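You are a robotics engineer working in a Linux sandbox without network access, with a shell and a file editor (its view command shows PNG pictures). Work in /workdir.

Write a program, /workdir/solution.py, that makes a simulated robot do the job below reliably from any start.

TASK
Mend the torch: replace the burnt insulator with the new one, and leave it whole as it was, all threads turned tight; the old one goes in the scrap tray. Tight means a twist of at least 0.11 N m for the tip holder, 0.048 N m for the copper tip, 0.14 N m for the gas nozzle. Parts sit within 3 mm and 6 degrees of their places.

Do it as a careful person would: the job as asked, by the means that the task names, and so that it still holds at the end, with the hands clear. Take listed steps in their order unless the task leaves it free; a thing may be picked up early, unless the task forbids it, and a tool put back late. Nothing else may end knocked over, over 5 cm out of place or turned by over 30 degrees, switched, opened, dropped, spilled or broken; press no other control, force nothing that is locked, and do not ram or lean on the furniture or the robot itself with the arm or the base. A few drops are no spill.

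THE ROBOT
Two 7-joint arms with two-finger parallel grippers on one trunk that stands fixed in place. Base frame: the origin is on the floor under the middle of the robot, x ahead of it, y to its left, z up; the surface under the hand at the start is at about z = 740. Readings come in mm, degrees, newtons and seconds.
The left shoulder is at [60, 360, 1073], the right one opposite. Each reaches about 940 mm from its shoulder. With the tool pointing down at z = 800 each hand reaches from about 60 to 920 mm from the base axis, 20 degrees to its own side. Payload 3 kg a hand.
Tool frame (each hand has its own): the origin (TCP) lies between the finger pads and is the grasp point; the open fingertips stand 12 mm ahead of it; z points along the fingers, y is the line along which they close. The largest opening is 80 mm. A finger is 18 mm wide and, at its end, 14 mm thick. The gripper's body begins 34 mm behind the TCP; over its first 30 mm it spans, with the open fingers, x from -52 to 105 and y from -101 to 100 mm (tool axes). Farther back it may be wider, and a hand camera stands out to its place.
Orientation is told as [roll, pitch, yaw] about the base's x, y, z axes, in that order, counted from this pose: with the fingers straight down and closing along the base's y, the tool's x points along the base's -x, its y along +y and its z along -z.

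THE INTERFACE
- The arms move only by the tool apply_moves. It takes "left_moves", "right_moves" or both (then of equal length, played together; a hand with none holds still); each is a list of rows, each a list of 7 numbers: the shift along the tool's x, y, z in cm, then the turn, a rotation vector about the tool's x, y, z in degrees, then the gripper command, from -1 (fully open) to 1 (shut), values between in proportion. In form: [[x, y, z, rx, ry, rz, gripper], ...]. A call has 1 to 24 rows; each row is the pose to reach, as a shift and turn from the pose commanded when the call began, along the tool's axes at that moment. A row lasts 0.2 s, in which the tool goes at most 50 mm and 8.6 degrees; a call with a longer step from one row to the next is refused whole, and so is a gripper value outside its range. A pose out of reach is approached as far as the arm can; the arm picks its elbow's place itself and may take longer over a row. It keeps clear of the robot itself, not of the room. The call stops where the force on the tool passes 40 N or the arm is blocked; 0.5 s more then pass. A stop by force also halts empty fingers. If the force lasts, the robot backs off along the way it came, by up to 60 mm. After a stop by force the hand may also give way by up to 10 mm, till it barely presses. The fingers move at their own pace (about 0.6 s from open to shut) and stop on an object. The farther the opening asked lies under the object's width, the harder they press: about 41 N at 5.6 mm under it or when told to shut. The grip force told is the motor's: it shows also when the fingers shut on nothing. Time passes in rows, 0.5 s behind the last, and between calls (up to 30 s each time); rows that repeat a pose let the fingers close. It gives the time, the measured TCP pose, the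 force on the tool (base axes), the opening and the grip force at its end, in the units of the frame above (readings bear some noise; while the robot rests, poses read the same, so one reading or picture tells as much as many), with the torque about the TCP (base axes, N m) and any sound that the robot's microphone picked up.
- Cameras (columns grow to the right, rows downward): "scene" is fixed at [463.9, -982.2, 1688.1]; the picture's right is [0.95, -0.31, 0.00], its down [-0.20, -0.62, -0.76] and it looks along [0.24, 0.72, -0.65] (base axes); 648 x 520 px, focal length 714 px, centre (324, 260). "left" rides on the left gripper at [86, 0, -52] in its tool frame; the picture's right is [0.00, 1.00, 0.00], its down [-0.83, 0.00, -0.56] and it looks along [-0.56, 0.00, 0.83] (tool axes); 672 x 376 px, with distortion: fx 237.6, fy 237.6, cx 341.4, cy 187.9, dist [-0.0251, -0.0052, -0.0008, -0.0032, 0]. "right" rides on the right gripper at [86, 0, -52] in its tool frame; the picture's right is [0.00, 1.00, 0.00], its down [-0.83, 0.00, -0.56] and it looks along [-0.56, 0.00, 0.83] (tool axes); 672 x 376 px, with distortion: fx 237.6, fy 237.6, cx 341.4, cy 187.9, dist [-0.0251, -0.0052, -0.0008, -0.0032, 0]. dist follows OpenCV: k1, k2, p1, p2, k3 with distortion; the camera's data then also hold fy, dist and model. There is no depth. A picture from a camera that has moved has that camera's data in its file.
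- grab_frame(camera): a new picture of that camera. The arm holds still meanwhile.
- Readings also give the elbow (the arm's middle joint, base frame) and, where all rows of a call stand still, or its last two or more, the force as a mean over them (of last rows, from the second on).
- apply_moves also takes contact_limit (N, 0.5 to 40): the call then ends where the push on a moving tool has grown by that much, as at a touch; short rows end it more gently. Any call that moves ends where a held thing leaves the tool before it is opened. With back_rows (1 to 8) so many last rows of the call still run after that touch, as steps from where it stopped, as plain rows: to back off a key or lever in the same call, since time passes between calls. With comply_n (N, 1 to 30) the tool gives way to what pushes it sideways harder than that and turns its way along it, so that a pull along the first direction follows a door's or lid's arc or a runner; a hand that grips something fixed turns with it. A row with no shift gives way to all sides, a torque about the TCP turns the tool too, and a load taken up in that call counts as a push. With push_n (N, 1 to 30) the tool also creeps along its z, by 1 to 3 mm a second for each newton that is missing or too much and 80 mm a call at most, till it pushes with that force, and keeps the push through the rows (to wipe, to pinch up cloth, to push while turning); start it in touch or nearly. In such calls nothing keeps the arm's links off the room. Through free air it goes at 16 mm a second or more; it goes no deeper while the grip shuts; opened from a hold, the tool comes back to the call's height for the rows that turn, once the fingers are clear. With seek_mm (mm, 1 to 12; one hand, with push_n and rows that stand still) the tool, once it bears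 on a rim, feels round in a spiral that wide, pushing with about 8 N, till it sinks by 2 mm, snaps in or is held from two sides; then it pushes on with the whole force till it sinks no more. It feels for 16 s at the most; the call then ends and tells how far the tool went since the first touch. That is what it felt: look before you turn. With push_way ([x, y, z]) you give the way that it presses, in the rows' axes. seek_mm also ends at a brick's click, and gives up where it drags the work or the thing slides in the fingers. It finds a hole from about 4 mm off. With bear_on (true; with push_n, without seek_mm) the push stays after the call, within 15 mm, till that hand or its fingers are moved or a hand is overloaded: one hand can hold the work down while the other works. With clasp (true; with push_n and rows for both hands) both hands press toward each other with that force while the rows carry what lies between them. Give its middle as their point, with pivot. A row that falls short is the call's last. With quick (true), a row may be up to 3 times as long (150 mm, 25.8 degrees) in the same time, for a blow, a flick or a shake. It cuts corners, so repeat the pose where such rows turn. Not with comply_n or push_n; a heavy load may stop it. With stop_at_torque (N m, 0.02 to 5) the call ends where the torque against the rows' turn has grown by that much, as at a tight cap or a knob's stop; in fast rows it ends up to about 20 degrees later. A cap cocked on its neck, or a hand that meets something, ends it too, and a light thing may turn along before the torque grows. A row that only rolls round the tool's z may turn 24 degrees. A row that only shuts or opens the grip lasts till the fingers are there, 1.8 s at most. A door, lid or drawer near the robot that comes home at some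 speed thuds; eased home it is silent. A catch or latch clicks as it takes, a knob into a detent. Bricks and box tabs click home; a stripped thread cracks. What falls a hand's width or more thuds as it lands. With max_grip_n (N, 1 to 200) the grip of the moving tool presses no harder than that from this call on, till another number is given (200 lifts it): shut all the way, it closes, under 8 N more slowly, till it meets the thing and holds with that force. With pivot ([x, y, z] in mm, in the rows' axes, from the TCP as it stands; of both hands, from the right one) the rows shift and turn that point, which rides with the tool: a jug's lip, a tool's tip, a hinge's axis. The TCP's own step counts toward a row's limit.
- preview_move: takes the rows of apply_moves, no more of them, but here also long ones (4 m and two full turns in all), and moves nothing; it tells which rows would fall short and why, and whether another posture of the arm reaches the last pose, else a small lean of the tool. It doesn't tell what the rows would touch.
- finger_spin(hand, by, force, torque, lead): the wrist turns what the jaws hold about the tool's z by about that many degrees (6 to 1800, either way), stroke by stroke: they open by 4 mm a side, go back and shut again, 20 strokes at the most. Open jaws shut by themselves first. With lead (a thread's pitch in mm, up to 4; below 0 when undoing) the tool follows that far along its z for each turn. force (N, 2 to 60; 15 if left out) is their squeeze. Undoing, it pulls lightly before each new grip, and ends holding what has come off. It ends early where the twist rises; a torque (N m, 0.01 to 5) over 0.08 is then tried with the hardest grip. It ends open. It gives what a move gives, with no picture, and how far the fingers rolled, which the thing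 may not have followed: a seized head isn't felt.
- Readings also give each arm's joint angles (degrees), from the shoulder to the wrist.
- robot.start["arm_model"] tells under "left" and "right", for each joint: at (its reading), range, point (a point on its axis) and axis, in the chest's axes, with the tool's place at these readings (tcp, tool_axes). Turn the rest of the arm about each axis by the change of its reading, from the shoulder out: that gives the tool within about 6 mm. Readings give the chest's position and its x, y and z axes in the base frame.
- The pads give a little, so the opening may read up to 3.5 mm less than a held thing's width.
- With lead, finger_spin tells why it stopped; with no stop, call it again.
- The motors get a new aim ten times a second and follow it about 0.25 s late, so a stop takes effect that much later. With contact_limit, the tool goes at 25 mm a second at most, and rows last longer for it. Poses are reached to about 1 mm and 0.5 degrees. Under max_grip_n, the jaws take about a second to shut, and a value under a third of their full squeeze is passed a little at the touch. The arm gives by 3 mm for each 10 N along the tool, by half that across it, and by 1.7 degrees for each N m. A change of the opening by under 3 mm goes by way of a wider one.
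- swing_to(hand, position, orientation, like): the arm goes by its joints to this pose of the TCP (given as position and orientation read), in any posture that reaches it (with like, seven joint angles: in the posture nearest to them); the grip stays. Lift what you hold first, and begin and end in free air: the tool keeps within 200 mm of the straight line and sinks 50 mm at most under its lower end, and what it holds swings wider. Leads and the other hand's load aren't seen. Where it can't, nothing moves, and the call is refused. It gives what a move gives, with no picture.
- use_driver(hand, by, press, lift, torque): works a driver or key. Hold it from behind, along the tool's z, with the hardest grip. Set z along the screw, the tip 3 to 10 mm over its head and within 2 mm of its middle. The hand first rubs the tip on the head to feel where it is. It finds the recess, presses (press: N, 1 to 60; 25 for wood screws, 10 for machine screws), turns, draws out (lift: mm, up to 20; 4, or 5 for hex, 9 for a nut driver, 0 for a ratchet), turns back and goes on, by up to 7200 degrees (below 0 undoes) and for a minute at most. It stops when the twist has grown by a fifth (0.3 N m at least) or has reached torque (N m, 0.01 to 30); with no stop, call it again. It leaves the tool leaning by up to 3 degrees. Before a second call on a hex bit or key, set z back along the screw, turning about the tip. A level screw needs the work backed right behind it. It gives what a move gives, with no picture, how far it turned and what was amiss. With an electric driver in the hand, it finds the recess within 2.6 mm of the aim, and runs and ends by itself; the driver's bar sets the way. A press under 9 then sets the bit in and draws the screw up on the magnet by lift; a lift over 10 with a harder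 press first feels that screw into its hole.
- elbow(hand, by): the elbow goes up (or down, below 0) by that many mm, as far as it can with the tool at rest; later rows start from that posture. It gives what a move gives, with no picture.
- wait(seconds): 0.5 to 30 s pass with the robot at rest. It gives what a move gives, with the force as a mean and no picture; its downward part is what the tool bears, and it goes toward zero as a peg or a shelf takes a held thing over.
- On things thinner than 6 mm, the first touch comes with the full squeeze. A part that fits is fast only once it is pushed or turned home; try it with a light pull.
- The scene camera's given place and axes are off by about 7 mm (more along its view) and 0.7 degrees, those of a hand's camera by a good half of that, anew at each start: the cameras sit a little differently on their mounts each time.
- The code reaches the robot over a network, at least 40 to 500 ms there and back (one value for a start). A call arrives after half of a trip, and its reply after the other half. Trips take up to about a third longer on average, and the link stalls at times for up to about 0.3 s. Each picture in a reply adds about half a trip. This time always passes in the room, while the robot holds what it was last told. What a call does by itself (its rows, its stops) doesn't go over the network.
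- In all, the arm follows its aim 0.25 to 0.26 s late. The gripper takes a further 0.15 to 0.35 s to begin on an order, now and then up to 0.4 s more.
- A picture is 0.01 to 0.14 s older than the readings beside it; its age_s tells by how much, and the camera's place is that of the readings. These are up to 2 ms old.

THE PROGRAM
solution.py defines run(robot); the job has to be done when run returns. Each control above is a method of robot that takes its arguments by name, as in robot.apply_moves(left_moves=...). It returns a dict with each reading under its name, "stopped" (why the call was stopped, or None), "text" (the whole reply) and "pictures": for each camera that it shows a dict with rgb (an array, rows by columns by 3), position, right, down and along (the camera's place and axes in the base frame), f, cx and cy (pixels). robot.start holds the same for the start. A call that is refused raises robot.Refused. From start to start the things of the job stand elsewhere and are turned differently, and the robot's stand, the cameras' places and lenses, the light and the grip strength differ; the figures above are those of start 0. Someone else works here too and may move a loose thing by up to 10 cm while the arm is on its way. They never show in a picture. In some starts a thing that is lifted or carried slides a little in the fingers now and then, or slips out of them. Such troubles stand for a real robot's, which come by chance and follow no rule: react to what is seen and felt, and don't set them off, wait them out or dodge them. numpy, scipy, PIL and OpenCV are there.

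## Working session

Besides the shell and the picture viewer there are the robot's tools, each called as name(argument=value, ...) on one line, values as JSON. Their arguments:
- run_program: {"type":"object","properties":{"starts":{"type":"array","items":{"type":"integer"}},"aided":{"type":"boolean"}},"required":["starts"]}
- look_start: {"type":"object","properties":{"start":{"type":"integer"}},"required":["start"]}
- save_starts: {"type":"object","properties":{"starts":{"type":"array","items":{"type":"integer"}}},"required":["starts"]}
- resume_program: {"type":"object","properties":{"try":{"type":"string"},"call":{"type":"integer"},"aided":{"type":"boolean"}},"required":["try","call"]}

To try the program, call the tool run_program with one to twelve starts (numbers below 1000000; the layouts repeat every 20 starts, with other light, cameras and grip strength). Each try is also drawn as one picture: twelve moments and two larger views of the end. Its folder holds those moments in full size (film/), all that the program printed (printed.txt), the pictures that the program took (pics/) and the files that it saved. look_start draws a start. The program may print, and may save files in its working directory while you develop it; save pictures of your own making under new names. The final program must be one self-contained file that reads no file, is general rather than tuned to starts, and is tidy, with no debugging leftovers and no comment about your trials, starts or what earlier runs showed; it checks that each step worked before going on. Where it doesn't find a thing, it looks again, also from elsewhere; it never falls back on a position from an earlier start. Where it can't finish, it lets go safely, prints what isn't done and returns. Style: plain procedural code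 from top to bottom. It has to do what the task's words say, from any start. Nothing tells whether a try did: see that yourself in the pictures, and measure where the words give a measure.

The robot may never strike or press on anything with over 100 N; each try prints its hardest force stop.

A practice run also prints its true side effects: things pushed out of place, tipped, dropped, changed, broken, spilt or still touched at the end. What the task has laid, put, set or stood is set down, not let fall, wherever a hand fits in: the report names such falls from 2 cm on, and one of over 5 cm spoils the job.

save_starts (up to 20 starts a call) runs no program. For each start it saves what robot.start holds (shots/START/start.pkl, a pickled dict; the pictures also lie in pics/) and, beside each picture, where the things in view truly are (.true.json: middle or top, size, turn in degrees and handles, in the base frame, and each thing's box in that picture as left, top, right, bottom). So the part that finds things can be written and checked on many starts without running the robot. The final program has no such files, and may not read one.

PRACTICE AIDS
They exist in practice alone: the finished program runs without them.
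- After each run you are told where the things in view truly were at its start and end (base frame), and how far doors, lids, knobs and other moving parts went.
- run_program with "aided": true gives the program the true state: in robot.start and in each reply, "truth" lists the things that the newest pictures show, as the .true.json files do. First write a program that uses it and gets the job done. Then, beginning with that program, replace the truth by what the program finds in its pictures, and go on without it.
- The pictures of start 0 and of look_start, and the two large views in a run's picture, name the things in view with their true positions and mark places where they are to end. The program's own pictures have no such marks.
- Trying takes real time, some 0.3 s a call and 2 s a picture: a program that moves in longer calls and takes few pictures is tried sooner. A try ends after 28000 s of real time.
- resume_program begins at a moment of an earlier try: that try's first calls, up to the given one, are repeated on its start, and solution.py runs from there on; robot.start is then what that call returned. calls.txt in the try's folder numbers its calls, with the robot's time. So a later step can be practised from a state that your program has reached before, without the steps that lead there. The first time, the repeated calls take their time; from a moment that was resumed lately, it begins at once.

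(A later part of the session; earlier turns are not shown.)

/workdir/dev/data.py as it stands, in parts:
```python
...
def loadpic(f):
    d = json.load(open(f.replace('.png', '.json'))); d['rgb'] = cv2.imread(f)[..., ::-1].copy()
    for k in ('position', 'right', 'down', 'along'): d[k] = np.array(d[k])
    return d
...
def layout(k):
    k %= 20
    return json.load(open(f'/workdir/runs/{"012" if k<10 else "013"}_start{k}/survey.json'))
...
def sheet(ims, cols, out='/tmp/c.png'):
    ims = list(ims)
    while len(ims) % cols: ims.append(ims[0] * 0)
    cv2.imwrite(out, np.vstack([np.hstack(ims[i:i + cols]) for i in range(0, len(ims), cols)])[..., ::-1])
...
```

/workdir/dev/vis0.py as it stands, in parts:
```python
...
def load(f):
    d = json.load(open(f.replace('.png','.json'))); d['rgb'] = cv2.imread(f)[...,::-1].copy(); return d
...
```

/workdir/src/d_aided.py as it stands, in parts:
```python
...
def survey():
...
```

```bash
cd /workdir; cat src/c_room.py; cat src/d_vision.py
```

```text
# ---------------------------------------------------------------- reach and room

def shoulder(hand):
    return np.array([60.0, 360.0 * SIDE[hand], 1073.0])


def facing(hand, place):
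    """The yaw at which the camera is on the shoulder's side of the place."""
    return bearing(place - shoulder(hand))


def yaw_choices(hand, place, step=10):
    """The yaws that the last joint allows at this place."""
    return facing(hand, place) - SIDE[hand] * np.arange(-100, 191, step)


def spare_reach(hand, place, yaw, pitch):
    along = tool_axes(yaw, pitch)[:, 2]
    span = place - 207 * along - shoulder(hand)
    axial = span @ along
    across = np.linalg.norm(span - axial * along)
    return min(719 - np.hypot(across - 88, axial), apart(place, shoulder(hand)) - 250)


def box_points(low, high, spacing):
    """Points on the faces of a box."""
    ticks = [np.linspace(a, b, max(2, int(np.ceil((b - a) / spacing)) + 1)) for a, b in zip(low, high)]
    grid = np.stack(np.meshgrid(*ticks), -1).reshape(-1, 3)
    return grid[(np.isclose(grid, low) | np.isclose(grid, high)).any(1)]


HAND_BODY = np.vstack([box_points((-26, -101, -70), (26, 101, -34), 9), box_points((-32, -101, -150), (32, 101, -70), 30),
                       box_points((-52, -17, -80), (-30, 17, -45), 12), box_points((70, -13, -82), (105, 13, -40), 12),
                       box_points((-45, -45, -280), (45, 45, -110), 45), box_points((30, -4, -110), (80, 4, -80), 12)])


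def finger_points(gap):
    one = np.vstack([box_points((-9, gap / 2, -8), (9, gap / 2 + 14, 12), 7),
                     box_points((-11, gap / 2, -34), (11, gap / 2 + 26, -10), 9)])
    return np.vstack([one, one * [1, -1, 1]])


def part_points(name, foot, axis, around=12):
    """Points on the rims of a part."""
    first = unit(np.cross(axis, (0, 1, 0) if abs(axis[1]) < 0.9 else (1, 0, 0)))
    angles = np.linspace(0, 2 * np.pi, around, endpoint=False)[:, None]
    circle = np.cos(angles) * first + np.sin(angles) * np.cross(axis, first)
    return np.vstack([foot + height * axis + radius * circle for height, radius in PARTS[name]['outline']])


def block(origin, yaw, low, high, lean=0.0, margin=0.0):
    """An obstacle: all within the margin of a box between two corners, in a frame at the origin."""
    axes = Rotation.from_euler('ZY', [yaw, lean], degrees=True).as_matrix()
    low, high = np.array(low, float), np.array(high, float)
    return origin + axes @ (low + high) / 2, axes, (high - low) / 2, margin


def rod(foot, axis, length, radius):
    lean = np.degrees(np.arccos(np.clip(axis[2], -1, 1)))
    end = min(radius, length) / 2
    return block(foot, bearing(axis), (0, 0, end), (0, 0, length - end), lean, radius)


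def stack_top():
    return max([STUD_TOP] + [TABLE + PARTS[name]['seat'] + length_of(name) for name in WORLD['stack']])


def obstacles(skip=()):
    blocks = []
    if 'axis' in WORLD:
        axis, yaw = WORLD['axis'], WORLD['mount']
        blocks += [block(axis, yaw, (30, -41, 0), (151, 41, 12)), block(axis, yaw, (60, -26, 0), (121, 26, 46)),
                   rod(axis + 22 * UP, heading(yaw), 213, 12), block(axis, yaw, (154, -18, 0), (201, 18, 43))]
        if 'stack' not in skip:
            blocks += [rod(axis, UP, PARTS['nozzle']['seat'], 13), rod(axis, UP, PARTS['new']['seat'], 11),
                       rod(axis, UP, STUD_TOP - TABLE, 5)]
            blocks += [rod(axis + PARTS[name]['seat'] * UP, UP, length_of(name), radius_of(name))
                       for name in WORLD['stack']]
    if 'tray' in WORLD:
        (middle, yaw), (x, y), rim = WORLD['tray'], TRAY_HALF, TRAY_RIM - TABLE
        blocks += [block(middle, yaw, low, high) for low, high in (
            ((-x, -y, 0), (x, 4 - y, rim)), ((-x, y - 4, 0), (x, y, rim)),
            ((-x, -y, 0), (4 - x, y, rim)), ((x - 4, -y, 0), (x, y, rim)))]
    if 'card' in WORLD:
        foot, yaw, half = WORLD['card']
        lean = np.degrees(np.arctan2(CARD_DEPTH / 2, CARD_HEIGHT))
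        blocks += [block(foot, yaw, (0, -half, 0), (100, half, np.hypot(CARD_DEPTH / 2, CARD_HEIGHT)), lean),
                   block(foot, yaw, (CARD_DEPTH / 2, -half, 0), (CARD_DEPTH, half, CARD_HEIGHT))]
    return blocks + [rod(*LOOSE[name], length_of(name), radius_of(name)) for name in LOOSE if name not in skip]


def room(points, blocks):
    """How far each of the points is from the nearest obstacle."""
    gaps = np.full(len(points), 300.0)
    for middle, axes, half, margin in blocks:
        outside = np.maximum(np.abs((points - middle) @ axes) - half, 0)
        gaps = np.minimum(gaps, np.linalg.norm(outside, axis=1) - margin)
    return gaps


def clearance(place, yaw, pitch, outer, blocks):
    """The room round the hand in a pose; outer are its fingers and its load, which may come down to the table."""
    points = place + np.vstack([HAND_BODY, outer]) @ tool_axes(yaw, pitch).T
    return min(room(points, blocks).min(), points[:len(HAND_BODY), 2].min() - TABLE)


def best_pose(hand, poses, gap, blocks, wish=25.0):
    """Of the poses (place, yaw, pitch, cost), the one in reach with the most room: (worth, place, yaw, pitch)."""
    fingers, best = finger_points(gap), None
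    for place, yaw, pitch, cost in sorted(poses, key=lambda pose: pose[3]):
        if best and wish - cost <= best[0]:
            break
        if spare_reach(hand, place, yaw, pitch) < 5:
            continue
        free = clearance(place, yaw, pitch, fingers, blocks)
        worth = min(free, wish) - cost - 3 * max(0.0, 10 - free)
        if free > 3 and (best is None or worth > best[0]):
            best = (worth, place, yaw, pitch)
    return best


def travel(hand, place, yaw, pitch=0.0, gap=None):
    """Go up as far as the things on the way need, across and down to the pose."""
    arm = ARMS[hand]
    now = commanded(hand)
    gap = arm['gap'] if gap is None else gap
    outer = finger_points(PARTS[arm['load']['name']]['width'] if arm['load'] else max(gap, arm['gap']))
    if arm['load']:
        outer = np.vstack([outer, part_points(**arm['load'])])
    blocks = obstacles()
    options = []
    for z in max(now[0][2], place[2]) + np.arange(0, 300, 15):
        way = straight((at_height(now[0], z), *now[1:]), (at_height(place, z), yaw, pitch, gap), 15, 10)
        if min(spare_reach(hand, *pose[:3]) for pose in way) < 0 and options:
            break
        options.append((min(clearance(*pose[:3], outer, blocks) for pose in way), z))
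        if options[-1][0] >= 18:
            break
    free, z = max(options)
    if free < 4:
        raise Trouble('no free way for the %s hand' % hand)
    step = 25.0 if arm['load'] else 40.0
    stop = move(hand, at_height(now[0], z), step=step) if z > now[0][2] + 3 else None
    if not stop:
        stop = move(hand, at_height(place, z), yaw, pitch, gap, step=step)
    if not stop and z > place[2] + 0.1:
        stop = move(hand, place, step=step)
    return stop


def rest(hand):
    """Take the hand up and out of the other one's way."""
    place = np.array([420.0, 380.0 * SIDE[hand], 1100.0])
    now = ARMS[hand]['place']
    if now[2] < 960:
        move(hand, at_height(now, 960))
    move(hand, place, 0.0, 0.0)


def free_spot(hands, near):
    """A place on the table, in easy reach of the hands, with room to pick a part up there again."""
    spots = WORLD['table']
    easy = np.ones(len(spots), bool)
    for hand in hands:
        distance = np.linalg.norm((spots - shoulder(hand))[:, :2], axis=1)
        easy &= (distance > 380) & (distance < 720)
    spots = spots[easy]
    blocks = obstacles()
    free = np.minimum(room(spots + 10 * UP, blocks), room(spots + 60 * UP, blocks) - 35)
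    worth = np.minimum(free, 105) - 0.15 * np.linalg.norm((spots - near)[:, :2], axis=1)
    return spots[np.argmax(worth)]


# ---------------------------------------------------------------- pictures

# log(red / green) and log(blue / green), counted from the table's own, and their spread
TINTS = {'table': (0.0, 0.0, 0.08), 'plain': (0.28, -0.07, 0.08), 'pink': (0.5, -0.08, 0.08),
         'copper': (0.65, -0.45, 0.14), 'brass': (0.42, -0.75, 0.15), 'red': (1.1, -0.18, 0.2),
         'blue': (-0.28, 0.29, 0.1)}


def make_view(picture, camera):
    """A picture with its camera and, for each tint, how well each pixel fits it."""
    rgb = cv2.GaussianBlur(picture['rgb'].astype(np.float32), (0, 0), 0.7)
    red, blue = np.log((rgb[..., 0] + 4) / (rgb[..., 1] + 4)), np.log((rgb[..., 2] + 4) / (rgb[..., 1] + 4))
    light = rgb.mean(2)
    teal = (red < -0.12) & (red > -0.48) & (np.abs(blue - 0.04) < 0.16)
    table = [np.median(plane[teal]) for plane in (red, blue, light)] if teal.sum() > 500 else (-0.28, 0.04, 90.0)
    odds = {name: np.exp(-((red - table[0] - r) ** 2 + (blue - table[1] - b) ** 2) / (2 * spread ** 2))
            for name, (r, b, spread) in TINTS.items()}
    total = sum(odds.values()) + 1e-9
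    tints = {name: (value / total).astype(np.float32) for name, value in odds.items()}
    tints['white'] = tints['plain'] * np.clip((light / table[2] - 0.25) / 0.15, 0, 1)
    tints['black'] = (tints['plain'] + tints['pink']) * np.clip((0.75 - light / table[2]) / 0.2, 0, 1)
    return dict(camera=camera, rgb=rgb, tints=tints, at=np.array(picture['position'], float),
                axes=np.array([picture['right'], picture['down'], picture['along']], float),
                focal=np.array([picture['f'], picture.get('fy', picture['f'])]),
                centre=np.array([picture['cx'], picture['cy']]), dist=picture.get('dist', np.zeros(5)))


def corrected(view, fix=None):
    """The view with its camera shifted and turned, in its own axes, to where it really sits."""
    fix = ARMS[view['camera']]['fix'] if fix is None else fix
    return dict(view, at=view['at'] + fix[:3] @ view['axes'],
                axes=Rotation.from_rotvec(fix[3:], degrees=True).as_matrix() @ view['axes'])


def take_picture(hand):
    return make_view(LINK['robot'].grab_frame(camera=hand)['pictures'][hand], hand)


def project(view, points):
    """The pixels of points; those behind or far beside the camera land outside the picture."""
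    local = (points - view['at']) @ view['axes'].T
    depth = np.maximum(local[..., 2], 0.45 * np.hypot(local[..., 0], local[..., 1]) + 1e-6)
    x, y = local[..., 0] / depth, local[..., 1] / depth
    k1, k2, p1, p2, k3 = view['dist']
    square = x * x + y * y
    scale = 1 + square * (k1 + square * (k2 + square * k3))
    bent = np.stack([x * scale + 2 * p1 * x * y + p2 * (square + 2 * x * x),
                     y * scale + p1 * (square + 2 * y * y) + 2 * p2 * x * y], -1)
    return bent * view['focal'] + view['centre']


def sample(image, pixels):
    """The image between its pixels, and 0 outside it."""
    return map_coordinates(image, [pixels[..., 1], pixels[..., 0]], order=1)


def tint_at(view, tints, points):
    return sample(sum(view['tints'][name] for name in tints), project(view, points))


def grid(middle, reach, step):
    ticks = np.arange(-reach, reach + step / 2, step)
    x, y = np.meshgrid(ticks, ticks)
    return middle + np.stack([x.ravel(), y.ravel(), np.zeros(x.size)], 1)


def outline(name, eye, feet, axis, step=6.0):
    """Points on a part's outline as the eye sees it, and their outward normals; a set for each of the feet."""
    profile = PARTS[name]['outline']
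    toward = eye - np.reshape(feet, (-1, 3))
    high = (toward @ axis)[:, None]
    front = toward - high * axis
    far = np.linalg.norm(front, axis=1, keepdims=True) + 1e-6
    front = (front / far)[:, None]

    def circle(angles):
        return np.cos(angles)[..., None] * front + np.sin(angles)[..., None] * np.cross(axis, front)

    points, normals = [], []
    for (low, wide), (top, narrow) in zip(profile, profile[1:]):
        count = int(round((top - low) / step))
        if count:
            slope = (narrow - wide) / (top - low)
            heights = low + (top - low) * (np.arange(count) + 0.5) / count
            radii = wide + slope * (heights - low)
            angles = np.arccos(np.clip((radii + slope * (high - heights)) / far, -1, 1))
            for radial in (circle(angles), circle(-angles)):
                points.append(heights[:, None] * axis + radii[:, None] * radial)
                normals.append(radial - slope * axis)
    for (height, radius), outward in ((profile[0], -1), (profile[-1], 1)):
        arc = np.radians(np.linspace(-66, 66, max(3, int(4 * radius / step))))
        radial = circle(arc + np.pi * (outward * (high - height) > 0))
        rim = height * axis + radius * radial
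        across = np.cross(np.cross(axis, radial), toward[:, None] - rim)
        points.append(rim)
        normals.append(across * np.sign((across * (radial + outward * axis)).sum(-1, keepdims=True)))
    normals = np.concatenate(normals, 1)
    return (eye - toward)[:, None] + np.concatenate(points, 1), normals / np.linalg.norm(normals, axis=2, keepdims=True)


def match(view, name, feet, axis, band=2.0):
    """For each of the feet, from -1 to 1: does the part's tint fill its outline and end there?"""
    points, normals = outline(name, view['at'], feet, axis)
    tints = PARTS[name]['tints']
    inner, outer = (tint_at(view, tints, points + side * band * normals) for side in (-1, 1))
    return (inner - outer).mean(1)


def find_edges(view, name, foot, axis, reach):
    """The picture's edges within so many pixels of a part's outline: (pixels, normals, weights)."""
    points, normals = (rows[0] for rows in outline(name, view['at'], foot, axis, 2.0))
    pixels = project(view, points)
    normals = project(view, points + 0.1 * normals) - pixels
    normals /= np.linalg.norm(normals, axis=1, keepdims=True)
    offsets = np.arange(-reach - 0.75, reach + 0.76, 0.25)
    probes = pixels[:, None] + offsets[:, None] * normals[:, None]
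    colours = np.stack([sample(view['rgb'][..., k], probes) for k in range(3)], -1)
    change = np.linalg.norm(colours[:, 6:] - colours[:, :-6], axis=2)
    offsets = offsets[3:-3]
    peak = np.zeros(change.shape, bool)
    peak[:, 1:-1] = (change[:, 1:-1] >= change[:, 2:]) & (change[:, 1:-1] >= change[:, :-2])
    merit = peak * np.sqrt(change) * np.exp(-0.5 * (offsets / reach) ** 2)
    best, rows = merit.argmax(1), np.arange(len(pixels))
    inside = ((pixels > reach + 2) & (pixels < np.array(view['rgb'].shape[1::-1]) - reach - 3)).all(1)
    weights = inside * peak[rows, best] * np.clip((change[rows, best] - 3) / 8, 0, 1)
    return pixels + offsets[best, None] * normals, normals, weights


def fit_edges(name, scenes, guess, stiffness, reaches=(4, 2.5, 2), start=None):
    """Fit numbers so that a part's outline lies on the edges; scenes(numbers) lists (view, foot, axis)."""
    numbers = np.array(guess if start is None else start, float)
    for reach in reaches:
        edges = [find_edges(view, name, foot, axis, reach) for view, foot, axis in scenes(numbers)]

        def misses(trial):
            parts = [((project(view, outline(name, view['at'], foot, axis, 2.0)[0][0]) - pixels) * normals).sum(1)
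                     * weights for (view, foot, axis), (pixels, normals, weights) in zip(scenes(trial), edges)]
            return np.concatenate(parts + [(trial - guess) * stiffness])

        result = least_squares(misses, numbers, loss='cauchy', f_scale=reach / 4)
        numbers = result.x
    weights = np.concatenate([edge[2] for edge in edges])
    return numbers, np.mean((weights > 0.2) & (np.abs(result.fun[:len(weights)]) < 0.9 * weights))


def fit_camera(views, axis, trust):
    """Find a hand camera's correction and the torch's axis from views of the nozzle.

    The axis is known to about trust mm. Gives (correction, axis, share of the outline on edges).
    """
    foot = axis + PARTS['nozzle']['seat'] * UP
    middle = length_of('nozzle') / 2 * UP
    seen = []
    for view in views:
        right, down = view['axes'][:2]
        ticks = np.arange(-20, 21, 1.0)
        feet = (foot + ticks[:, None, None] * right + ticks[:, None] * down).reshape(-1, 3)
        seen.append(project(view, feet[np.argmax(match(view, 'nozzle', feet, UP))] + middle))

    def scenes(numbers):
        return [(corrected(view, numbers[:6]), foot + (*numbers[6:], 0), UP) for view in views]

    stiffness = np.array([0.2] * 3 + [2.0] * 3 + [1 / trust] * 2)
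    rough = least_squares(lambda numbers: np.concatenate(
        [project(view, place + middle) - pixel for (view, place, _), pixel in zip(scenes(numbers), seen)]
        + [numbers * stiffness * 2]), np.zeros(8), loss='soft_l1', f_scale=2.0).x
    numbers, share = fit_edges('nozzle', scenes, np.zeros(8), stiffness, (6, 4, 2.5, 2), rough)
    return numbers[:6], axis + (*numbers[6:], 0), share
```

```bash
cd /workdir; cat src/e_handle.py; cat src/f_torch.py
```

```text
# ---------------------------------------------------------------- picking up and setting down

def holds(hand, name):
    return abs(float(reading(hand, 'opening')) - PARTS[name]['width']) < 3.0


def take_load(hand, name, foot, axis):
    axes = measured_axes(hand)
    ARMS[hand]['load'] = dict(name=name, foot=axes.T @ (foot - reading(hand, 'position')), axis=axes.T @ axis)


def grasp_pose(hand, name):
    """The best pose in which the hand can close on a part that stands on the table."""
    foot, _ = LOOSE[name]
    poses = []
    for pitch in (0, 6, -6, 12, -12, 18, -18, 24, 30, 36, 42):
        tips = 12 * np.cos(np.radians(pitch)) + 9 * abs(np.sin(np.radians(pitch)))
        place = foot + max(PARTS[name]['grip'], tips + 2.5) * UP
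        poses += [(place, yaw, pitch, 0.5 * abs(pitch) + 8 * bool(pitch) + 0.03 * abs(yaw - facing(hand, place)))
                  for yaw in yaw_choices(hand, place)]
    return best_pose(hand, poses, PARTS[name]['width'] + 14, obstacles(skip=[name]))


def pick_up(hand, name):
    """Take a part from the table; False where this hand cannot get at it."""
    part = PARTS[name]
    for _ in range(6):
        pose = grasp_pose(hand, name)
        if pose is None:
            return False
        _, place, yaw, pitch = pose
        travel(hand, at_height(place, LOOSE[name][0][2] + length_of(name) + 45), yaw, pitch, gap=part['width'] + 30)
        seen = sight(hand, name)
        if seen is None:
            raise Trouble('lost')
        moved = apart(seen[0], LOOSE[name][0])
        shift = seen[0] - LOOSE[name][0]
        LOOSE[name] = seen
        if moved > 6:
            continue
        place = place + shift
        over = at_height(place, seen[0][2] + length_of(name) + 20)
        move(hand, over, gap=part['width'] + 14)
        settle(hand, over, 2.0)
        if move(hand, place, step=4, contact_limit=5):
            move(hand, over)
            continue
        settle(hand, place, 1.2)
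        set_gap(hand, 0, max_grip_n=part['squeeze'])
        if holds(hand, name):
            take_load(hand, name, *LOOSE.pop(name))
            move(hand, place + 30 * UP, step=10); shoot(hand)
            return True
        set_gap(hand, part['width'] + 14)
        move(hand, over)
    raise Trouble('could not pick up the ' + name)


def let_go(hand):
    """Open the fingers a little and lift them clear of the part."""
    arm = ARMS[hand]
    name = arm['load']['name']
    top = (arm['place'] + part_points(**arm['load']) @ arm['axes'].T)[:, 2].max()
    set_gap(hand, PARTS[name]['width'] + 12)
    arm['load'] = None
    move(hand, at_height(arm['place'], top + 40), step=15)


def lowest_point(load, yaw, pitch):
    return (part_points(**load) @ tool_axes(yaw, pitch).T)[:, 2].min()


def set_down_pose(hand, spots, leans):
    """The best pose that puts the foot of the held part on one of the spots (place, cost)."""
    load = ARMS[hand]['load']
    upright = -np.degrees(np.arctan2(-load['axis'][0], -load['axis'][2]))
    poses = []
    for spot, cost in spots:
        for lean in leans:
            pitch = upright + lean
            drop = lowest_point(load, 0, pitch)
            for yaw in yaw_choices(hand, spot, 15):
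                place = at_height(spot - tool_axes(yaw, pitch) @ load['foot'], spot[2] - drop)
                poses.append((place, yaw, pitch, cost + 0.6 * abs(lean) + 0.03 * abs(yaw - facing(hand, spot))))
    return best_pose(hand, poses, PARTS[load['name']]['width'] + 12, obstacles())


def set_down(hand, place):
    """From above the place, sink until the held part stands, and let it go."""
    move(hand, place + 8 * UP, step=5, contact_limit=4)
    if not lower_until_touch(hand, place[2] - 12):
        raise Trouble('found nothing to set the part on')
    let_go(hand)


def park(hand, hands=None):
    """Stand the held part on a free spot of the table."""
    name = ARMS[hand]['load']['name']
    spot = free_spot(hands or [hand], WORLD['axis'])
    _, place, yaw, pitch = set_down_pose(hand, [(spot, 0)], [0])
    travel(hand, place + 30 * UP, yaw, pitch)
    sight_load(hand)
    set_down(hand, place)
    LOOSE[name] = (spot, UP)
    LOOSE[name] = sight(hand, name)


def other(hand):
    return HANDS[1 - HANDS.index(hand)]


def fetch(hand, name):
    """Get a part into the hand, held along the fingers."""
    if not pick_up(hand, name):
        rest(hand)
        if not pick_up(other(hand), name):
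            raise Trouble('the %s is out of reach' % name)
        park(other(hand), HANDS)
        rest(other(hand))
        pick_up(hand, name)
    if ARMS[hand]['pitch']:
        park(hand)
        pick_up(hand, name)


def tray_pose(hand):
    middle, yaw = WORLD['tray']
    spots = [(at_height(middle + x * heading(yaw) + y * heading(yaw + 90), TRAY_FLOOR), 0.15 * np.hypot(x, y))
             for x in (0, -16, 16, -32, 32) for y in (0, -18, 18)]
    return set_down_pose(hand, spots, (0, 8, -8, 16, 24, 30))


def scrap(hand):
    """Set the held burnt insulator down in the tray."""
    for _ in range(5):
        pose = tray_pose(hand)
        if pose is None:
            park(hand, HANDS)
            rest(hand)
            pick_up(other(hand), 'burnt')
            scrap(other(hand))
            rest(other(hand))
            return
        _, place, yaw, pitch = pose
        travel(hand, place + 90 * UP, yaw, pitch)
        before, WORLD['tray'] = WORLD['tray'], sight_tray(hand)
        if apart(before[0], WORLD['tray'][0]) < 5:
            set_down(hand, place)
            shoot(hand)
            return


# ---------------------------------------------------------------- work on the torch

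def on_axis(z):
    return at_height(WORLD['axis'], z)


def seated_grip(name):
    return TABLE + PARTS[name]['seat'] + PARTS[name]['grip']


def stroke_ends(hand):
    """The lowest and the highest yaw between which the hand can turn freely on the torch."""
    place, blocks, fingers = on_axis(seated_grip('holder')), obstacles(skip=['stack']), finger_points(40)
    ends = []
    for way in (-1, 1):
        yaw = facing(hand, place) + 30 * way
        while abs(yaw - facing(hand, place)) < 89 and clearance(place, yaw + 10 * way, 0, fingers, blocks) > 12:
            yaw += 10 * way
        ends.append(yaw)
    return ends


def reach_onto_torch(hand, name, z, yaw):
    """Come down over the torch with open fingers, to the height z."""
    over = on_axis(stack_top() + 35)
    travel(hand, over, yaw, gap=PARTS[name]['width'] + 16)
    settle(hand, over, 2.0)
    if move(hand, on_axis(z), step=5, contact_limit=6):
        move(hand, over)
        raise Trouble('the fingers met something on the way to the ' + name)
    settle(hand, on_axis(z), 1.2)


def feel_axis(hand):
    """Pinch the nozzle from two sides: each time the fingers draw the TCP onto its middle."""
    z, ahead = seated_grip('nozzle'), facing(hand, WORLD['axis'])
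    reach_onto_torch(hand, 'nozzle', z, ahead + 45)
    for yaw in (ahead + 45, ahead - 45):
        move(hand, on_axis(z), yaw, turn=22)
        set_gap(hand, 0, max_grip_n=200)
        if not holds(hand, 'nozzle'):
            raise Trouble('the nozzle is not between the fingers')
        across = heading(yaw + 90)
        WORLD['axis'] = WORLD['axis'] + across * (across @ (reading(hand, 'position') - WORLD['axis']))
        set_gap(hand, PARTS['nozzle']['width'] + 12)
    print('axis', WORLD['axis'])


def stroke(hand, name, z, start, end, **options):
    """Open, turn the hand to the start, shut at the height z, and turn to the end along the thread."""
    part = PARTS[name]
    opened = (*commanded(hand)[:3], part['width'] + 9)
    ready = (on_axis(z), start, 0.0, part['width'] + 9)
    shut = (*ready[:3], 0.0)
    turned = (on_axis(z + part['lead'] * (end - start) / 360), end, 0.0, 0.0)
    return play(hand, [opened] * 2 + straight(opened, ready, 10, 23) + [shut] * 2 + straight(shut, turned, 10, 23),
                max_grip_n=200, **options)


def comes_off(hand):
    """Pull lightly: a part that is off its thread rises with the hand."""
    place, before = ARMS[hand]['place'], reading(hand, 'position')[2]
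    move(hand, place + 5 * UP, step=1.7)
    if reading(hand, 'position')[2] - before > 2.5 and reading(hand, 'ft_force')[2] > -4:
        return True
    move(hand, place)
    return False


def lift_off(hand, name, foot):
    """Draw the held part straight up off the torch."""
    take_load(hand, name, on_axis(foot), UP)
    WORLD['stack'].remove(name)
    rise = stack_top() + 22 - foot
    if move(hand, on_axis(ARMS[hand]['place'][2] + rise), step=5, contact_limit=12):
        raise Trouble('the %s does not come off' % name)


def unscrew(hand, name):
    part = PARTS[name]
    z, turned = seated_grip(name), 0.0
    low, high = stroke_ends(hand)
    if apart(ARMS[hand]['place'], WORLD['axis']) > 5 or ARMS[hand]['place'][2] > z + 5:
        reach_onto_torch(hand, name, z, low)
    while turned < 360 * (part['turns'] + 3):
        stop = stroke(hand, name, z + part['lead'] * turned / 360, low, high)
        if stop or not holds(hand, name):
            raise Trouble('could not turn the ' + name)
        turned += high - low
        if turned > 360 * (part['turns'] - 0.6) and comes_off(hand):
            print(name, 'off after', turned)
            lift_off(hand, name, reading(hand, 'position')[2] - part['grip'])
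            return
    raise Trouble('the %s does not come off its thread' % name)


def pull_off(hand, name):
    reach_onto_torch(hand, name, seated_grip(name), facing(hand, WORLD['axis']))
    set_gap(hand, 0, max_grip_n=PARTS[name]['squeeze'])
    if not holds(hand, name):
        raise Trouble('the %s is not between the fingers' % name)
    lift_off(hand, name, TABLE + PARTS[name]['seat'])


def slide_on(hand, name, foot, yaw):
    """Lower the held part over the torch until its foot is at the given height."""
    below = tool_axes(yaw) @ ARMS[hand]['load']['foot']
    top = stack_top()
    travel(hand, on_axis(top + 22) - below, yaw)
    sight_load(hand)
    over = on_axis(top + 4) - below
    move(hand, over, step=5)
    settle(hand, over)
    lower_until_touch(hand, foot - below[2] - 6, force=4, step=2.0)
    print(name, 'foot at', round(reading(hand, 'position')[2] + below[2], 1), 'for', foot)
    if reading(hand, 'position')[2] + below[2] > foot + 3:
        play(hand, [commanded(hand)] * 2, push_n=8, seek_mm=3)
        print(name, 'after seek', round(reading(hand, 'position')[2] + below[2], 1))
    shoot(hand)


def put_on(hand, name):
    fetch(hand, name)
    slide_on(hand, name, TABLE + PARTS[name]['seat'], facing(hand, WORLD['axis']))
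    let_go(hand)
    WORLD['stack'].append(name)
    shoot(hand)


def mean_twist(hand):
    twists = [reading(hand, 'wrist_torque')[2]]
    for _ in range(2):
        LINK['reply'] = LINK['robot'].wait(seconds=0.5)
        twists.append(reading(hand, 'wrist_torque')[2])
    return np.mean(twists)


def turn_tight(hand, twist, last_yaw, times):
    """Turn the gripped part on in small steps until it has resisted with this twist so many times."""
    while ARMS[hand]['yaw'] > last_yaw:
        move(hand, yaw=ARMS[hand]['yaw'] - 2.5)
        if reading(hand, 'wrist_torque')[2] > 0.7 * twist and mean_twist(hand) > twist:
            times -= 1
            if not times:
                return True
    return False


def leave_torch(hand, name):
    set_gap(hand, PARTS[name]['width'] + 14)
    move(hand, on_axis(stack_top() + 40), step=15)


def screw_on(hand, name):
    part = PARTS[name]
    fetch(hand, name)
    low, high = stroke_ends(hand)
    slide_on(hand, name, TABLE + part['seat'] + part['lead'] * part['turns'], high)
    z = reading(hand, 'position')[2] - 1.0
    move(hand, on_axis(z - part['lead'] * (high - low) / 360), low, turn=15)
    if comes_off(hand):
        raise Trouble('the thread of the %s has not taken' % name)
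    turned = high - low
    ARMS[hand]['load'] = None
    WORLD['stack'].append(name)
    while turned < 360 * (part['turns'] + 2):
        stop = stroke(hand, name, z - part['lead'] * turned / 360, high, low, stop_at_torque=0.1)
        turned += high - ARMS[hand]['yaw']
        if stop:
            break
    print(name, 'turned', turned)
    shoot(hand)


def tighten_nozzle(hand):
    low, high = stroke_ends(hand)
    stroke(hand, 'nozzle', seated_grip('nozzle'), high, high)
    print('nozzle tight', turn_tight(hand, 0.22, low, 2))
    leave_torch(hand, 'nozzle')
    shoot(hand)


def tighten_holder(hand):
    """The pads slip on the round neck, so take the hexagon, with the hand leaning back to clear the tip."""
    leave_torch(hand, 'holder')
    ahead = facing(hand, WORLD['axis'])
    place = on_axis(TABLE + PARTS['holder']['seat'] + 16.5)
    back = -heading(ahead + 45)
    travel(hand, place + 70 * UP + 45 * back, ahead + 45, -47.0, gap=30)
    move(hand, place + 22 * (UP + back), step=10)
    settle(hand, place + 22 * (UP + back), 1.5)
    if move(hand, place, step=3, contact_limit=5):
        raise Trouble('the fingers met something on the way to the hexagon')
    settle(hand, place, 1.2)
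    set_gap(hand, 0, max_grip_n=200)
    shoot(hand)
    print('holder tight', turn_tight(hand, 0.16, ahead - 45, 3), ahead + 45 - ARMS[hand]['yaw'])
    set_gap(hand, 30)
    move(hand, place + 70 * UP - 45 * heading(ARMS[hand]['yaw']), step=12)
    shoot(hand)


def tighten_tip(hand):
    ahead, z = facing(hand, WORLD['axis']), seated_grip('holder') + 17
    reach_onto_torch(hand, 'holder', z, ahead + 30)
    set_gap(hand, 0, max_grip_n=200)
    print('tip', move(hand, yaw=ahead - 30, turn=3, stop_at_torque=0.07), ahead + 30 - ARMS[hand]['yaw'])
    leave_torch(hand, 'holder')
    shoot(hand)


def run(robot):
    LINK.update(robot=robot, reply=robot.start)
    WORLD.update(stack=['burnt', 'holder', 'diffuser', 'nozzle'])
    for hand in HANDS:
        ARMS[hand] = dict(yaw=0.0, gap=80.0, load=None)
        adopt_measured_pose(hand)
    try:
        hand = survey()
        feel_axis(hand)
        unscrew(hand, 'nozzle'); sight_load(hand); park(hand)
        pull_off(hand, 'diffuser'); sight_load(hand); park(hand)
        unscrew(hand, 'holder'); sight_load(hand); park(hand)
        pull_off(hand, 'burnt'); sight_load(hand); scrap(hand)
        put_on(hand, 'new')
        screw_on(hand, 'holder')
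        tighten_holder(hand)
        tighten_tip(hand)
        put_on(hand, 'diffuser')
        screw_on(hand, 'nozzle')
        tighten_nozzle(hand)
        rest(hand)
        print('DONE')
    except Trouble as e:
        print('TROUBLE', e)
        shoot(hand); shoot('scene')
```

```bash
cd /workdir; cat src/d_aided.py; cat src/z_spy.py; cat src/ed.py; cat dev/data.py; cat dev/t_cal.py
```

```text
# ---------------------------------------------------------------- aided stand-ins
TRUE = {}
NAMES = {'nozzle': 'gas nozzle', 'diffuser': 'gas diffuser', 'holder': 'tip holder', 'burnt': 'burnt insulator', 'new': 'new insulator'}
def shoot(camera):
    r = LINK['robot'].grab_frame(camera=camera)
    T = {t['name']: t for t in r['truth']}
    TRUE.update(T)
    return T

def survey():
    TRUE.update({t['name']: t for t in LINK['robot'].start['truth']})
    for h in HANDS: rest(h)
    for h in HANDS: shoot(h)
    shoot('scene')
    n = TRUE['gas nozzle']['centre']
    hand = 'right' if n[1] <= 20 else 'left'
    move(hand, np.array([n[0] - 130, n[1], 1040.]), 0., 0.); shoot(hand)
    WORLD.update(axis=at_height(n, TABLE), mount=-90., tray=(at_height(TRUE['scrap tray']['centre'], TABLE), TRUE['scrap tray']['yaw']))
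    c = TRUE['leaflet']; yaw = c['yaw'] + 90
    WORLD['card'] = (at_height(c['centre'], TABLE) - heading(yaw) * CARD_DEPTH / 2, yaw, 215)
    WORLD['table'] = np.array([(x, y, TABLE) for x in range(400, 800, 10) for y in range(-400, 400, 10)], float)
    LOOSE['new'] = (at_height(TRUE['new insulator']['centre'], TABLE), UP)
    a = WORLD['axis']
    f = facing(hand, a)
    for yaw, dz, back in ((-90, 185, 25), (-30, 215, 0), (30, 180, 50), (90, 185, 25)):
        travel(hand, a + dz * UP - back * heading(f + yaw), f + yaw); shoot(hand)
    return hand

def sight(hand, name):
    T = shoot(hand)
    t = T.get(NAMES[name])
    if t is None: return None
    if t['tilt'] > 10: raise Trouble('%s is tilted' % name)
    if name in LOOSE and apart(t['centre'], LOOSE[name][0]) > 4: print('MOVED', name, LOOSE[name][0], t['centre'])
    return at_height(t['centre'], TABLE), UP

def sight_tray(hand):
    t = shoot(hand)['scrap tray']
    return at_height(t['centre'], TABLE), t['yaw']

def sight_load(hand):
    T = shoot(hand); load = ARMS[hand]['load']; name = load['name']; t = T.get(NAMES[name])
    R = measured_axes(hand); mid = reading(hand, 'position') + R @ (load['foot'] + load['axis'] * (14 if name == 'holder' else length_of(name) / 2))
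    if t is None: print('LOAD unseen', name); return
    d = R.T @ (t['centre'] - mid)
    if np.linalg.norm(d) > 2 or abs(t['tilt'] - np.degrees(np.arccos(min(1, (R @ load['axis'])[2])))) > 2.5: print('SLID', name, d, t['tilt'])
    if np.linalg.norm(d) > 20: raise Trouble('dropped ' + name)


# ---------------------------------------------------------------- dev logging
import sys as _sys, json as _json, pickle as _pickle
_job = run
class _Spy:
    def __init__(s, robot): s.r = robot; s.start = robot.start; s.Refused = robot.Refused; s.n = 0; s.h = "right"; s.log = open('log.txt', 'w'); s.shots = []
    def __getattr__(s, name):
        def call(**kw):
            f = _sys._getframe(1); chain = []
            while f and f.f_code.co_name not in ('run', '<module>'):
                if f.f_code.co_name not in ('play', 'move'): chain.append(f.f_code.co_name)
                f = f.f_back
            where = '<'.join(chain[:3])
            r = getattr(s.r, name)(**kw); s.n += 1
            if name == 'grab_frame':
                T = r.get('truth', [])
                s.log.write('%3d PIC %s %s | %s\n' % (s.n, kw['camera'], where, '; '.join('%s %s y%d t%s' % (t['name'].split()[0][0] + t['name'].split()[-1][:3], [int(a) for a in t['centre']], t['yaw'], t['tilt']) for t in T if t['name'] not in ('scrap', 'leaflet'))))
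                c = kw['camera']
                s.shots.append(dict(n=s.n, camera=c, where=where, truth=T, reply={k: v for k, v in LINK['reply'].items() if k not in ('pictures', 'text', 'arm_model')}, arm=_pickle.loads(_pickle.dumps(ARMS.get(c))), stack=list(WORLD.get('stack', [])), axis=WORLD.get('axis')))
                _pickle.dump(s.shots, open('shots.pkl', 'wb'))
            elif name != 'preview_move':
                h = kw.get('hand') or ('left' if 'left_moves' in kw else 'right' if 'right_moves' in kw else s.h); s.h = h
                extra = [l[:220] for l in r['text'].split('\n') if not l.startswith(('left_', 'right_', 'chest', 'time', 'right joints', 'left joints', 'stops so far')) and l != r['stopped']]
                s.log.write('%3d %.0f %s %s %s %s F%s T%.2f op%s/%.0f %s %s\n' % (s.n, r['time'], h[0], where, r[h + '_position'], r[h + '_orientation'], r[h + '_ft_force'], r[h + '_wrist_torque'][2], r[h + '_opening'], r[h + '_finger_force'], (r['stopped'] or '').replace('stopped in ', '').replace('the force on the tool', 'F').replace('(%s hand)' % h, '')[:60], extra or ''))
            s.log.flush()
            return r
        return call
def run(robot):
    spy = _Spy(robot)
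    import builtins
    globals()['print'] = lambda *a: (spy.log.write('   # ' + ' '.join(map(str, a)) + '\n'), builtins.print(*a))
    np.set_printoptions(precision=1, suppress=True)
    _job(spy)
import re
def sub(f, a, b):
    s = open(f).read(); assert s.count(a) == 1, (f, a, s.count(a)); open(f, 'w').write(s.replace(a, b))
def redef(f, name, new):
    s = open(f).read(); m = re.search(r'^def %s\(.*?(?=^\S|\Z)' % name, s, re.S | re.M); assert m, name
    tail = '\n\n\n' if m.end() < len(s) else '\n'
    open(f, 'w').write(s[:m.start()] + (new.strip('\n') + tail if new.strip() else '') + s[m.end():])
import pickle, json, cv2, glob, numpy as np, os
def loadpic(f):
    d = json.load(open(f.replace('.png', '.json'))); d['rgb'] = cv2.imread(f)[..., ::-1].copy()
    for k in ('position', 'right', 'down', 'along'): d[k] = np.array(d[k])
    return d
NAMES = {'nozzle': 'gas nozzle', 'diffuser': 'gas diffuser', 'holder': 'tip holder', 'burnt': 'burnt insulator', 'new': 'new insulator'}
def shots(run):
    out = []
    files = sorted(f for f in glob.glob(f'/workdir/runs/{run}/pics/*.png') if not os.path.basename(f).startswith('000'))
    for s, f in zip(pickle.load(open(f'/workdir/runs/{run}/shots.pkl', 'rb')), files):
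        assert s['camera'] in f
        out.append(dict(s, file=f, T={t['name']: t for t in s['truth']}))
    return out
def layout(k):
    k %= 20
    return json.load(open(f'/workdir/runs/{"012" if k<10 else "013"}_start{k}/survey.json'))
import types
def sol():
    m = types.ModuleType('sol')
    src = ''.join(open('/workdir/src/' + f).read() for f in ('a_head.py', 'b_motion.py', 'c_room.py', 'd_vision.py', 'e_handle.py', 'f_torch.py'))
    open('/tmp/sol.py', 'w').write(src); exec(compile(src, '/tmp/sol.py', 'exec'), m.__dict__)
    for h in m.HANDS: m.ARMS[h] = dict(fix=np.zeros(6), load=None)
    return m
def tile(s, view, name, foot, axis, size=260):
    uv = s.project(view, s.outline(name, view['at'], foot, axis, 2.0)[0][0]); c = (uv.max(0) + uv.min(0)) / 2; k = size / max(np.ptp(uv, axis=0)) / 1.4
    M = np.array([[k, 0, size / 2 - c[0] * k], [0, k, size / 2 - c[1] * k]]); im = cv2.warpAffine(view['rgb'], M, (size, size), flags=cv2.INTER_CUBIC)
    im = np.clip(im * 1.4, 0, 255).astype(np.uint8)
    for p in uv @ M[:, :2].T + M[:, 2]: cv2.circle(im, (int(round(p[0])), int(round(p[1]))), 1, (0, 255, 0), -1)
    return im
def sheet(ims, cols, out='/tmp/c.png'):
    ims = list(ims)
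    while len(ims) % cols: ims.append(ims[0] * 0)
    cv2.imwrite(out, np.vstack([np.hstack(ims[i:i + cols]) for i in range(0, len(ims), cols)])[..., ::-1])
np.set_printoptions(precision=2, suppress=True, linewidth=200)
import sys, time; sys.path.insert(0,'/workdir/dev')
from data import *
s = sol(); ims = []; FIX = {}
rng = np.random.default_rng(0)
for r in ('015_start0','021_start1','021_start2','021_start6','021_start8','021_start9','021_start18'):
    S = [x for x in shots(r) if 'survey' in x['where']][-4:]
    V = [s.make_view(loadpic(x['file']), x['camera']) for x in S]
    a = S[-1]['axis']
    for k in range(3):
        t = time.time()
        fix, ax, share = s.fit_camera(V, a + (*rng.uniform(-8, 8, 2), 0), 10) if k < 2 else s.fit_camera(V, a, 0.1)
        print(r, fix, ax - a, '%.2f %.1fs' % (share, time.time() - t))
    FIX[r] = fix
    ims += [tile(s, s.corrected(v, fix), 'nozzle', ax + 66 * s.UP, s.UP) for v in V]
sheet(ims[:24], 6); pickle.dump(FIX, open('/tmp/fix.pkl', 'wb'))
```

View /workdir/start0/pics/000_scene.png

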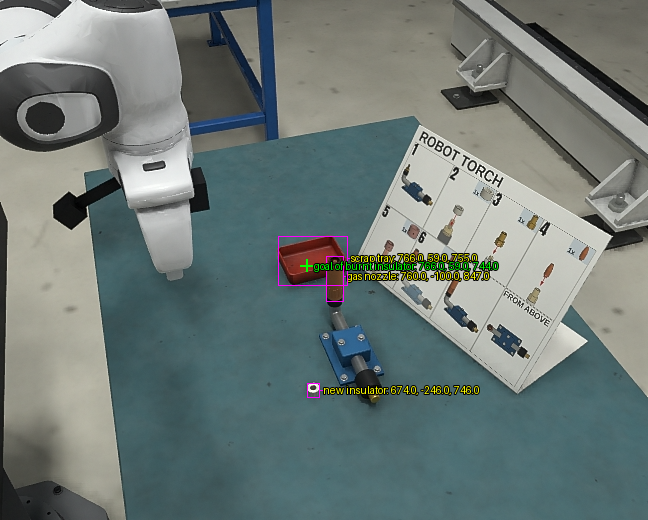

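```bash
cd /workdir; ls runs; ls runs/021_start1 runs/021_start1/pics | head -120; ls runs/012_start0 runs/012_start0/pics; python - <<'E'
import json
d=json.load(open('runs/012_start0/survey.json'))
print(type(d), d.keys() if isinstance(d,dict) else len(d))
print(json.dumps(d)[:3000])
E
```

```text
002_start0
003_start0
004_start0
005_start0
006_start0
007_start0
008_start0
009_start0
010_start0
011_start0
012_start0
012_start1
012_start2
012_start3
012_start4
012_start5
012_start6
012_start7
012_start8
012_start9
013_start10
013_start11
013_start12
013_start13
013_start14
013_start15
013_start16
013_start17
013_start18
013_start19
014_start3
015_start0
015_start18
015_start3
016_start1
016_start10
016_start11
016_start12
016_start2
016_start3
016_start4
016_start5
016_start6
016_start7
016_start8
016_start9
017_start0
018_start0
019_start0
020_start0
021_start1
021_start12
021_start15
021_start18
021_start2
021_start3
021_start4
021_start5
021_start6
021_start7
021_start8
021_start9
runs/021_start1:
calls.txt
film
film.png
log.txt
pics
printed.txt
shots.pkl
solution.py

runs/021_start1/pics:
000_left.json
000_left.png
000_right.json
000_right.png
000_scene.json
000_scene.png
004_left.json
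004_left.png
005_right.json
005_right.png
006_scene.json
006_scene.png
008_right.json
008_right.png
011_right.json
011_right.png
013_right.json
013_right.png
017_right.json
017_right.png
021_right.json
021_right.png
050_right.json
050_right.png
054_right.json
054_right.png
060_right.json
060_right.png
069_right.json
069_right.png
074_right.json
074_right.png
080_right.json
080_right.png
106_right.json
106_right.png
109_right.json
109_right.png
115_right.json
115_right.png
124_right.json
124_right.png
127_right.json
127_right.png
133_right.json
133_right.png
137_right.json
137_right.png
143_right.json
143_right.png
149_right.json
149_right.png
154_right.json
154_right.png
157_right.json
157_right.png
163_right.json
163_right.png
166_right.json
166_right.png
171_right.json
171_right.png
174_right.json
174_right.png
178_right.json
178_right.png
184_right.json
184_right.png
187_right.json
187_right.png
191_right.json
191_right.png
206_right.json
206_right.png
215_right.json
215_right.png
243_right.json
243_right.png
252_right.json
252_right.png
255_right.json
255_right.png
261_right.json
261_right.png
266_right.json
266_right.png
271_right.json
271_right.png
274_right.json
274_right.png
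278_right.json
278_right.png
284_right.json
284_right.png
288_right.json
288_right.png
292_right.json
292_right.png
303_right.json
303_right.png
329_right.json
329_right.png
runs/012_start0:
calls.txt
film
film.png
pics
printed.txt
solution.py
survey.json

runs/012_start0/pics:
000_left.json
000_left.png
000_right.json
000_right.png
000_scene.json
000_scene.png
003_right.json
003_right.png
004_left.json
004_left.png
005_scene.json
005_scene.png
007_right.json
007_right.png
010_right.json
010_right.png
012_right.json
012_right.png
014_right.json
014_right.png
<class 'dict'> dict_keys(['T', 'h'])
{"T": {"new insulator": {"name": "new insulator", "centre": [674.0, -246.0, 746.0], "size": [21.0, 20.0, 12.0], "yaw": 96.0, "tilt": 0, "foot_top_z": [740.0, 752.0]}, "gas nozzle": {"name": "gas nozzle", "centre": [760.0, -100.0, 847.0], "size": [29.0, 29.0, 83.0], "yaw": -90.0, "tilt": 0, "foot_top_z": [806.0, 889.0]}, "scrap": {"name": "scrap", "top": [766.0, 59.0, 744.0], "size": [114.0, 84.0], "yaw": -178.0}, "scrap tray": {"name": "scrap tray", "centre": [766.0, 59.0, 755.0], "size": [120.0, 90.0, 30.0], "yaw": -178.0, "tilt": 0, "foot_top_z": [740.0, 770.0]}, "leaflet": {"name": "leaflet", "centre": [1011.0, -127.0, 873.0], "size": [420.0, 193.0, 265.0], "yaw": -70.0, "tilt": 0, "foot_top_z": [740.0, 1005.0]}, "copper tip": {"name": "copper tip", "centre": [760.0, -100.0, 870.0], "size": [12.0, 12.0, 33.0], "yaw": -90.0, "tilt": 0, "foot_top_z": [853.0, 886.0]}}, "h": "right"}
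```

```bash
cd /workdir; cat runs/012_start0/solution.py | tail -40; python - <<'E'
import sys; sys.path.insert(0,'dev')
from data import *
for k in range(20):
    L=layout(k); T=L['T']
    p=json.load(open(f'shots/{k}/pics/000_scene.json')) if os.path.exists(f'shots/{k}/pics/000_scene.json') else None
    print(k, L['h'], 'noz',T['gas nozzle']['centre'][:2],T['gas nozzle']['yaw'],'ring',T['new insulator']['centre'][:2],'tray',T['scrap tray']['centre'][:2],T['scrap tray']['yaw'],'card',T['leaflet']['centre'][:2],T['leaflet']['yaw'], p and p['position'])
E
ls shots/1 shots/1/pics
```

```text
    S.update(robot=robot, h=h, r=robot.start, g=g); sync()
def settle(tol=0.35, n=5):
    goal = S['p'].copy()
    for i in range(n):
        e = goal - pose()[0]
        if np.linalg.norm(e[:2]) < tol and abs(e[2]) < 1: break
        p, R, g = S['p'], S['R'], S['g']
        way = [(goal + e * a, R, g) for a in (1, 0.5, 0, 0)]
        play(way, 'settle')
    print('   err', np.round(pose()[0] - goal, 1), i)
def torque(n=4):
    T = [S['robot'].wait(seconds=0.5)[S['h'] + '_wrist_torque'][2] for i in range(n)]
    print('   Tz', T, round(float(np.mean(T)), 3))
def stroke(a0, a1, dz, gopen, gshut=1, turn=22, **kw):
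    p = S['p'].copy(); now = S['yaw']
    way = [(p, Y(now), gopen)] * 2
    n = int(np.ceil(abs(a0 - now) / 22))
    way += [(p, Y(now + (a0 - now) * k / n), gopen) for k in range(1, n + 1)]
    way += [(p, Y(a0), gshut)] * 2
    n = int(np.ceil(abs(a1 - a0) / turn))
    way += [(p + [0, 0, dz * k / n], Y(a0 + (a1 - a0) * k / n), gshut) for k in range(1, n + 1)]
    S['yaw'] = a1
    return play(way, 'stroke', **kw)
def run(robot):
    T = {t['name']: t for t in robot.start['truth']}
    nx, ny, _ = T['gas nozzle']['centre']
    h, o, s = ('right', 'left', -1) if ny <= 0 else ('left', 'right', 1)
    begin(robot, o, -1); go([420, -s*380, 1100], Y(0))
    r = S['r']; begin(robot, h, -1)
    shots = []
    def shot(c=None):
        r = robot.grab_frame(camera=c or h)
        T.update({t['name']: t for t in r['truth']})
        shots.append((c or h, {k: v for k, v in r['pictures'][c or h].items() if k != 'rgb'}, S['r'][h+'_position'], S['r'][h+'_orientation']))
    go([420, s*380, 1100], Y(0)); shot(); shot(o); shot('scene')
    go([nx-230, ny+s*60, 1050], Y(0)); shot()
    go([nx-110, ny+s*60, 1000], Y(0)); shot()
    go([nx-110, ny-s*40, 960], Y(0)); shot()
    go([nx-40, ny, 925], Y(0)); shot()
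    json.dump(dict(T=T, h=h), open('survey.json', 'w'))
0 right noz [760.0, -100.0] -90.0 ring [674.0, -246.0] tray [766.0, 59.0] -178.0 card [1011.0, -127.0] -70.0 [463.9, -982.2, 1688.1]
1 right noz [810.0, -100.0] -90.0 ring [841.0, 0.0] tray [713.0, -59.0] -86.0 card [1015.0, -231.0] -93.0 [516.7, -595.8, 1578.2]
2 right noz [760.0, -100.0] -90.0 ring [535.0, -206.0] tray [676.0, -79.0] 70.0 card [1014.0, 3.0] -108.0 [486.5, 957.3, 1605.2]
3 right noz [810.0, -100.0] -90.0 ring [864.0, 39.0] tray [702.0, -58.0] -94.0 card [1088.0, -159.0] -95.0 [312.9, 790.0, 1600.0]
4 right noz [710.0, -50.0] -90.0 ring [794.0, -89.0] tray [739.0, 54.0] 112.0 card [973.0, -153.0] -87.0 [476.9, -197.8, 1708.3]
5 right noz [760.0, 0.0] -90.0 ring [832.0, -80.0] tray [647.0, 103.0] -24.0 card [1048.0, 92.0] -90.0 [371.9, 160.6, 1713.3]
6 right noz [710.0, 0.0] -90.0 ring [567.0, -151.0] tray [708.0, 74.0] -166.0 card [956.0, -20.0] -96.0 [190.3, 916.5, 2103.8]
7 left noz [710.0, 50.0] -90.0 ring [794.0, 43.0] tray [662.0, 165.0] -118.0 card [1020.0, 36.0] -91.0 [532.2, 686.8, 1425.1]
8 right noz [760.0, -100.0] -90.0 ring [669.0, -236.0] tray [681.0, 12.0] -153.0 card [963.0, -107.0] -82.0 [406.8, -722.6, 1318.1]
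9 right noz [760.0, 0.0] -90.0 ring [829.0, -189.0] tray [669.0, 62.0] 65.0 card [995.0, 51.0] -80.0 [588.8, -651.2, 1441.5]
10 right noz [660.0, -50.0] -90.0 ring [554.0, -133.0] tray [700.0, 24.0] -6.0 card [934.0, 0.0] -87.0 [348.5, 537.5, 1442.0]
11 right noz [760.0, -50.0] -90.0 ring [669.0, -184.0] tray [733.0, 47.0] 87.0 card [952.0, -177.0] -90.0 [432.6, 592.1, 1401.1]
12 left noz [610.0, 50.0] -90.0 ring [576.0, 104.0] tray [452.0, 168.0] 99.0 card [899.0, 61.0] -97.0 [83.4, 598.8, 1396.6]
13 right noz [710.0, -100.0] -90.0 ring [737.0, -1.0] tray [553.0, -159.0] -72.0 card [932.0, -190.0] -104.0 [411.8, 713.9, 1713.2]
14 left noz [660.0, 50.0] -90.0 ring [523.0, 176.0] tray [630.0, 233.0] -86.0 card [897.0, -28.0] -76.0 [250.4, -832.5, 1695.2]
15 right noz [760.0, -100.0] -90.0 ring [648.0, -36.0] tray [842.0, -73.0] -123.0 card [1050.0, -38.0] -87.0 [553.7, -68.7, 1758.5]
16 right noz [710.0, -100.0] -90.0 ring [597.0, -99.0] tray [775.0, -5.0] -122.0 card [1004.0, -67.0] -91.0 [348.2, -215.7, 1703.6]
17 right noz [660.0, -100.0] -90.0 ring [501.0, -104.0] tray [588.0, -1.0] -115.0 card [898.0, -258.0] -104.0 [235.6, -758.5, 1343.9]
18 left noz [660.0, 50.0] -90.0 ring [642.0, 90.0] tray [468.0, -44.0] -56.0 card [821.0, 126.0] -87.0 [106.7, -615.6, 1353.0]
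19 left noz [710.0, 50.0] -90.0 ring [664.0, 97.0] tray [574.0, 57.0] 106.0 card [948.0, -17.0] -95.0 [443.4, 566.1, 1477.3]
shots/1:
pics
start.pkl

shots/1/pics:
000_left.json
000_left.png
000_left.true.json
000_right.json
000_right.png
000_right.true.json
000_scene.json
000_scene.png
000_scene.true.json
```

```bash
cd /workdir; python - <<'E'
import sys; sys.path.insert(0,'dev')
from data import *
ims=[]
for k in range(20):
    r=f'runs/{"012" if k<10 else "013"}_start{k}/pics/'
    f=sorted(glob.glob(r+'*_scene.png'))[-1]
    ims.append(cv2.resize(loadpic(f)['rgb'],(389,312),interpolation=cv2.INTER_AREA))
sheet(ims,5,'/tmp/a.png')
ims=[]
for k in (0,1,3,5,12,18):
    r=f'runs/{"012" if k<10 else "013"}_start{k}/pics/'
    fs=[f for f in sorted(glob.glob(r+'*.png')) if 'scene' not in f and '000' not in f]
    for f in fs[:4]: ims.append(cv2.resize(loadpic(f)['rgb'],(490,274),interpolation=cv2.INTER_AREA))
sheet(ims,4,'/tmp/b.png')
E
```

```text
(no output)
```

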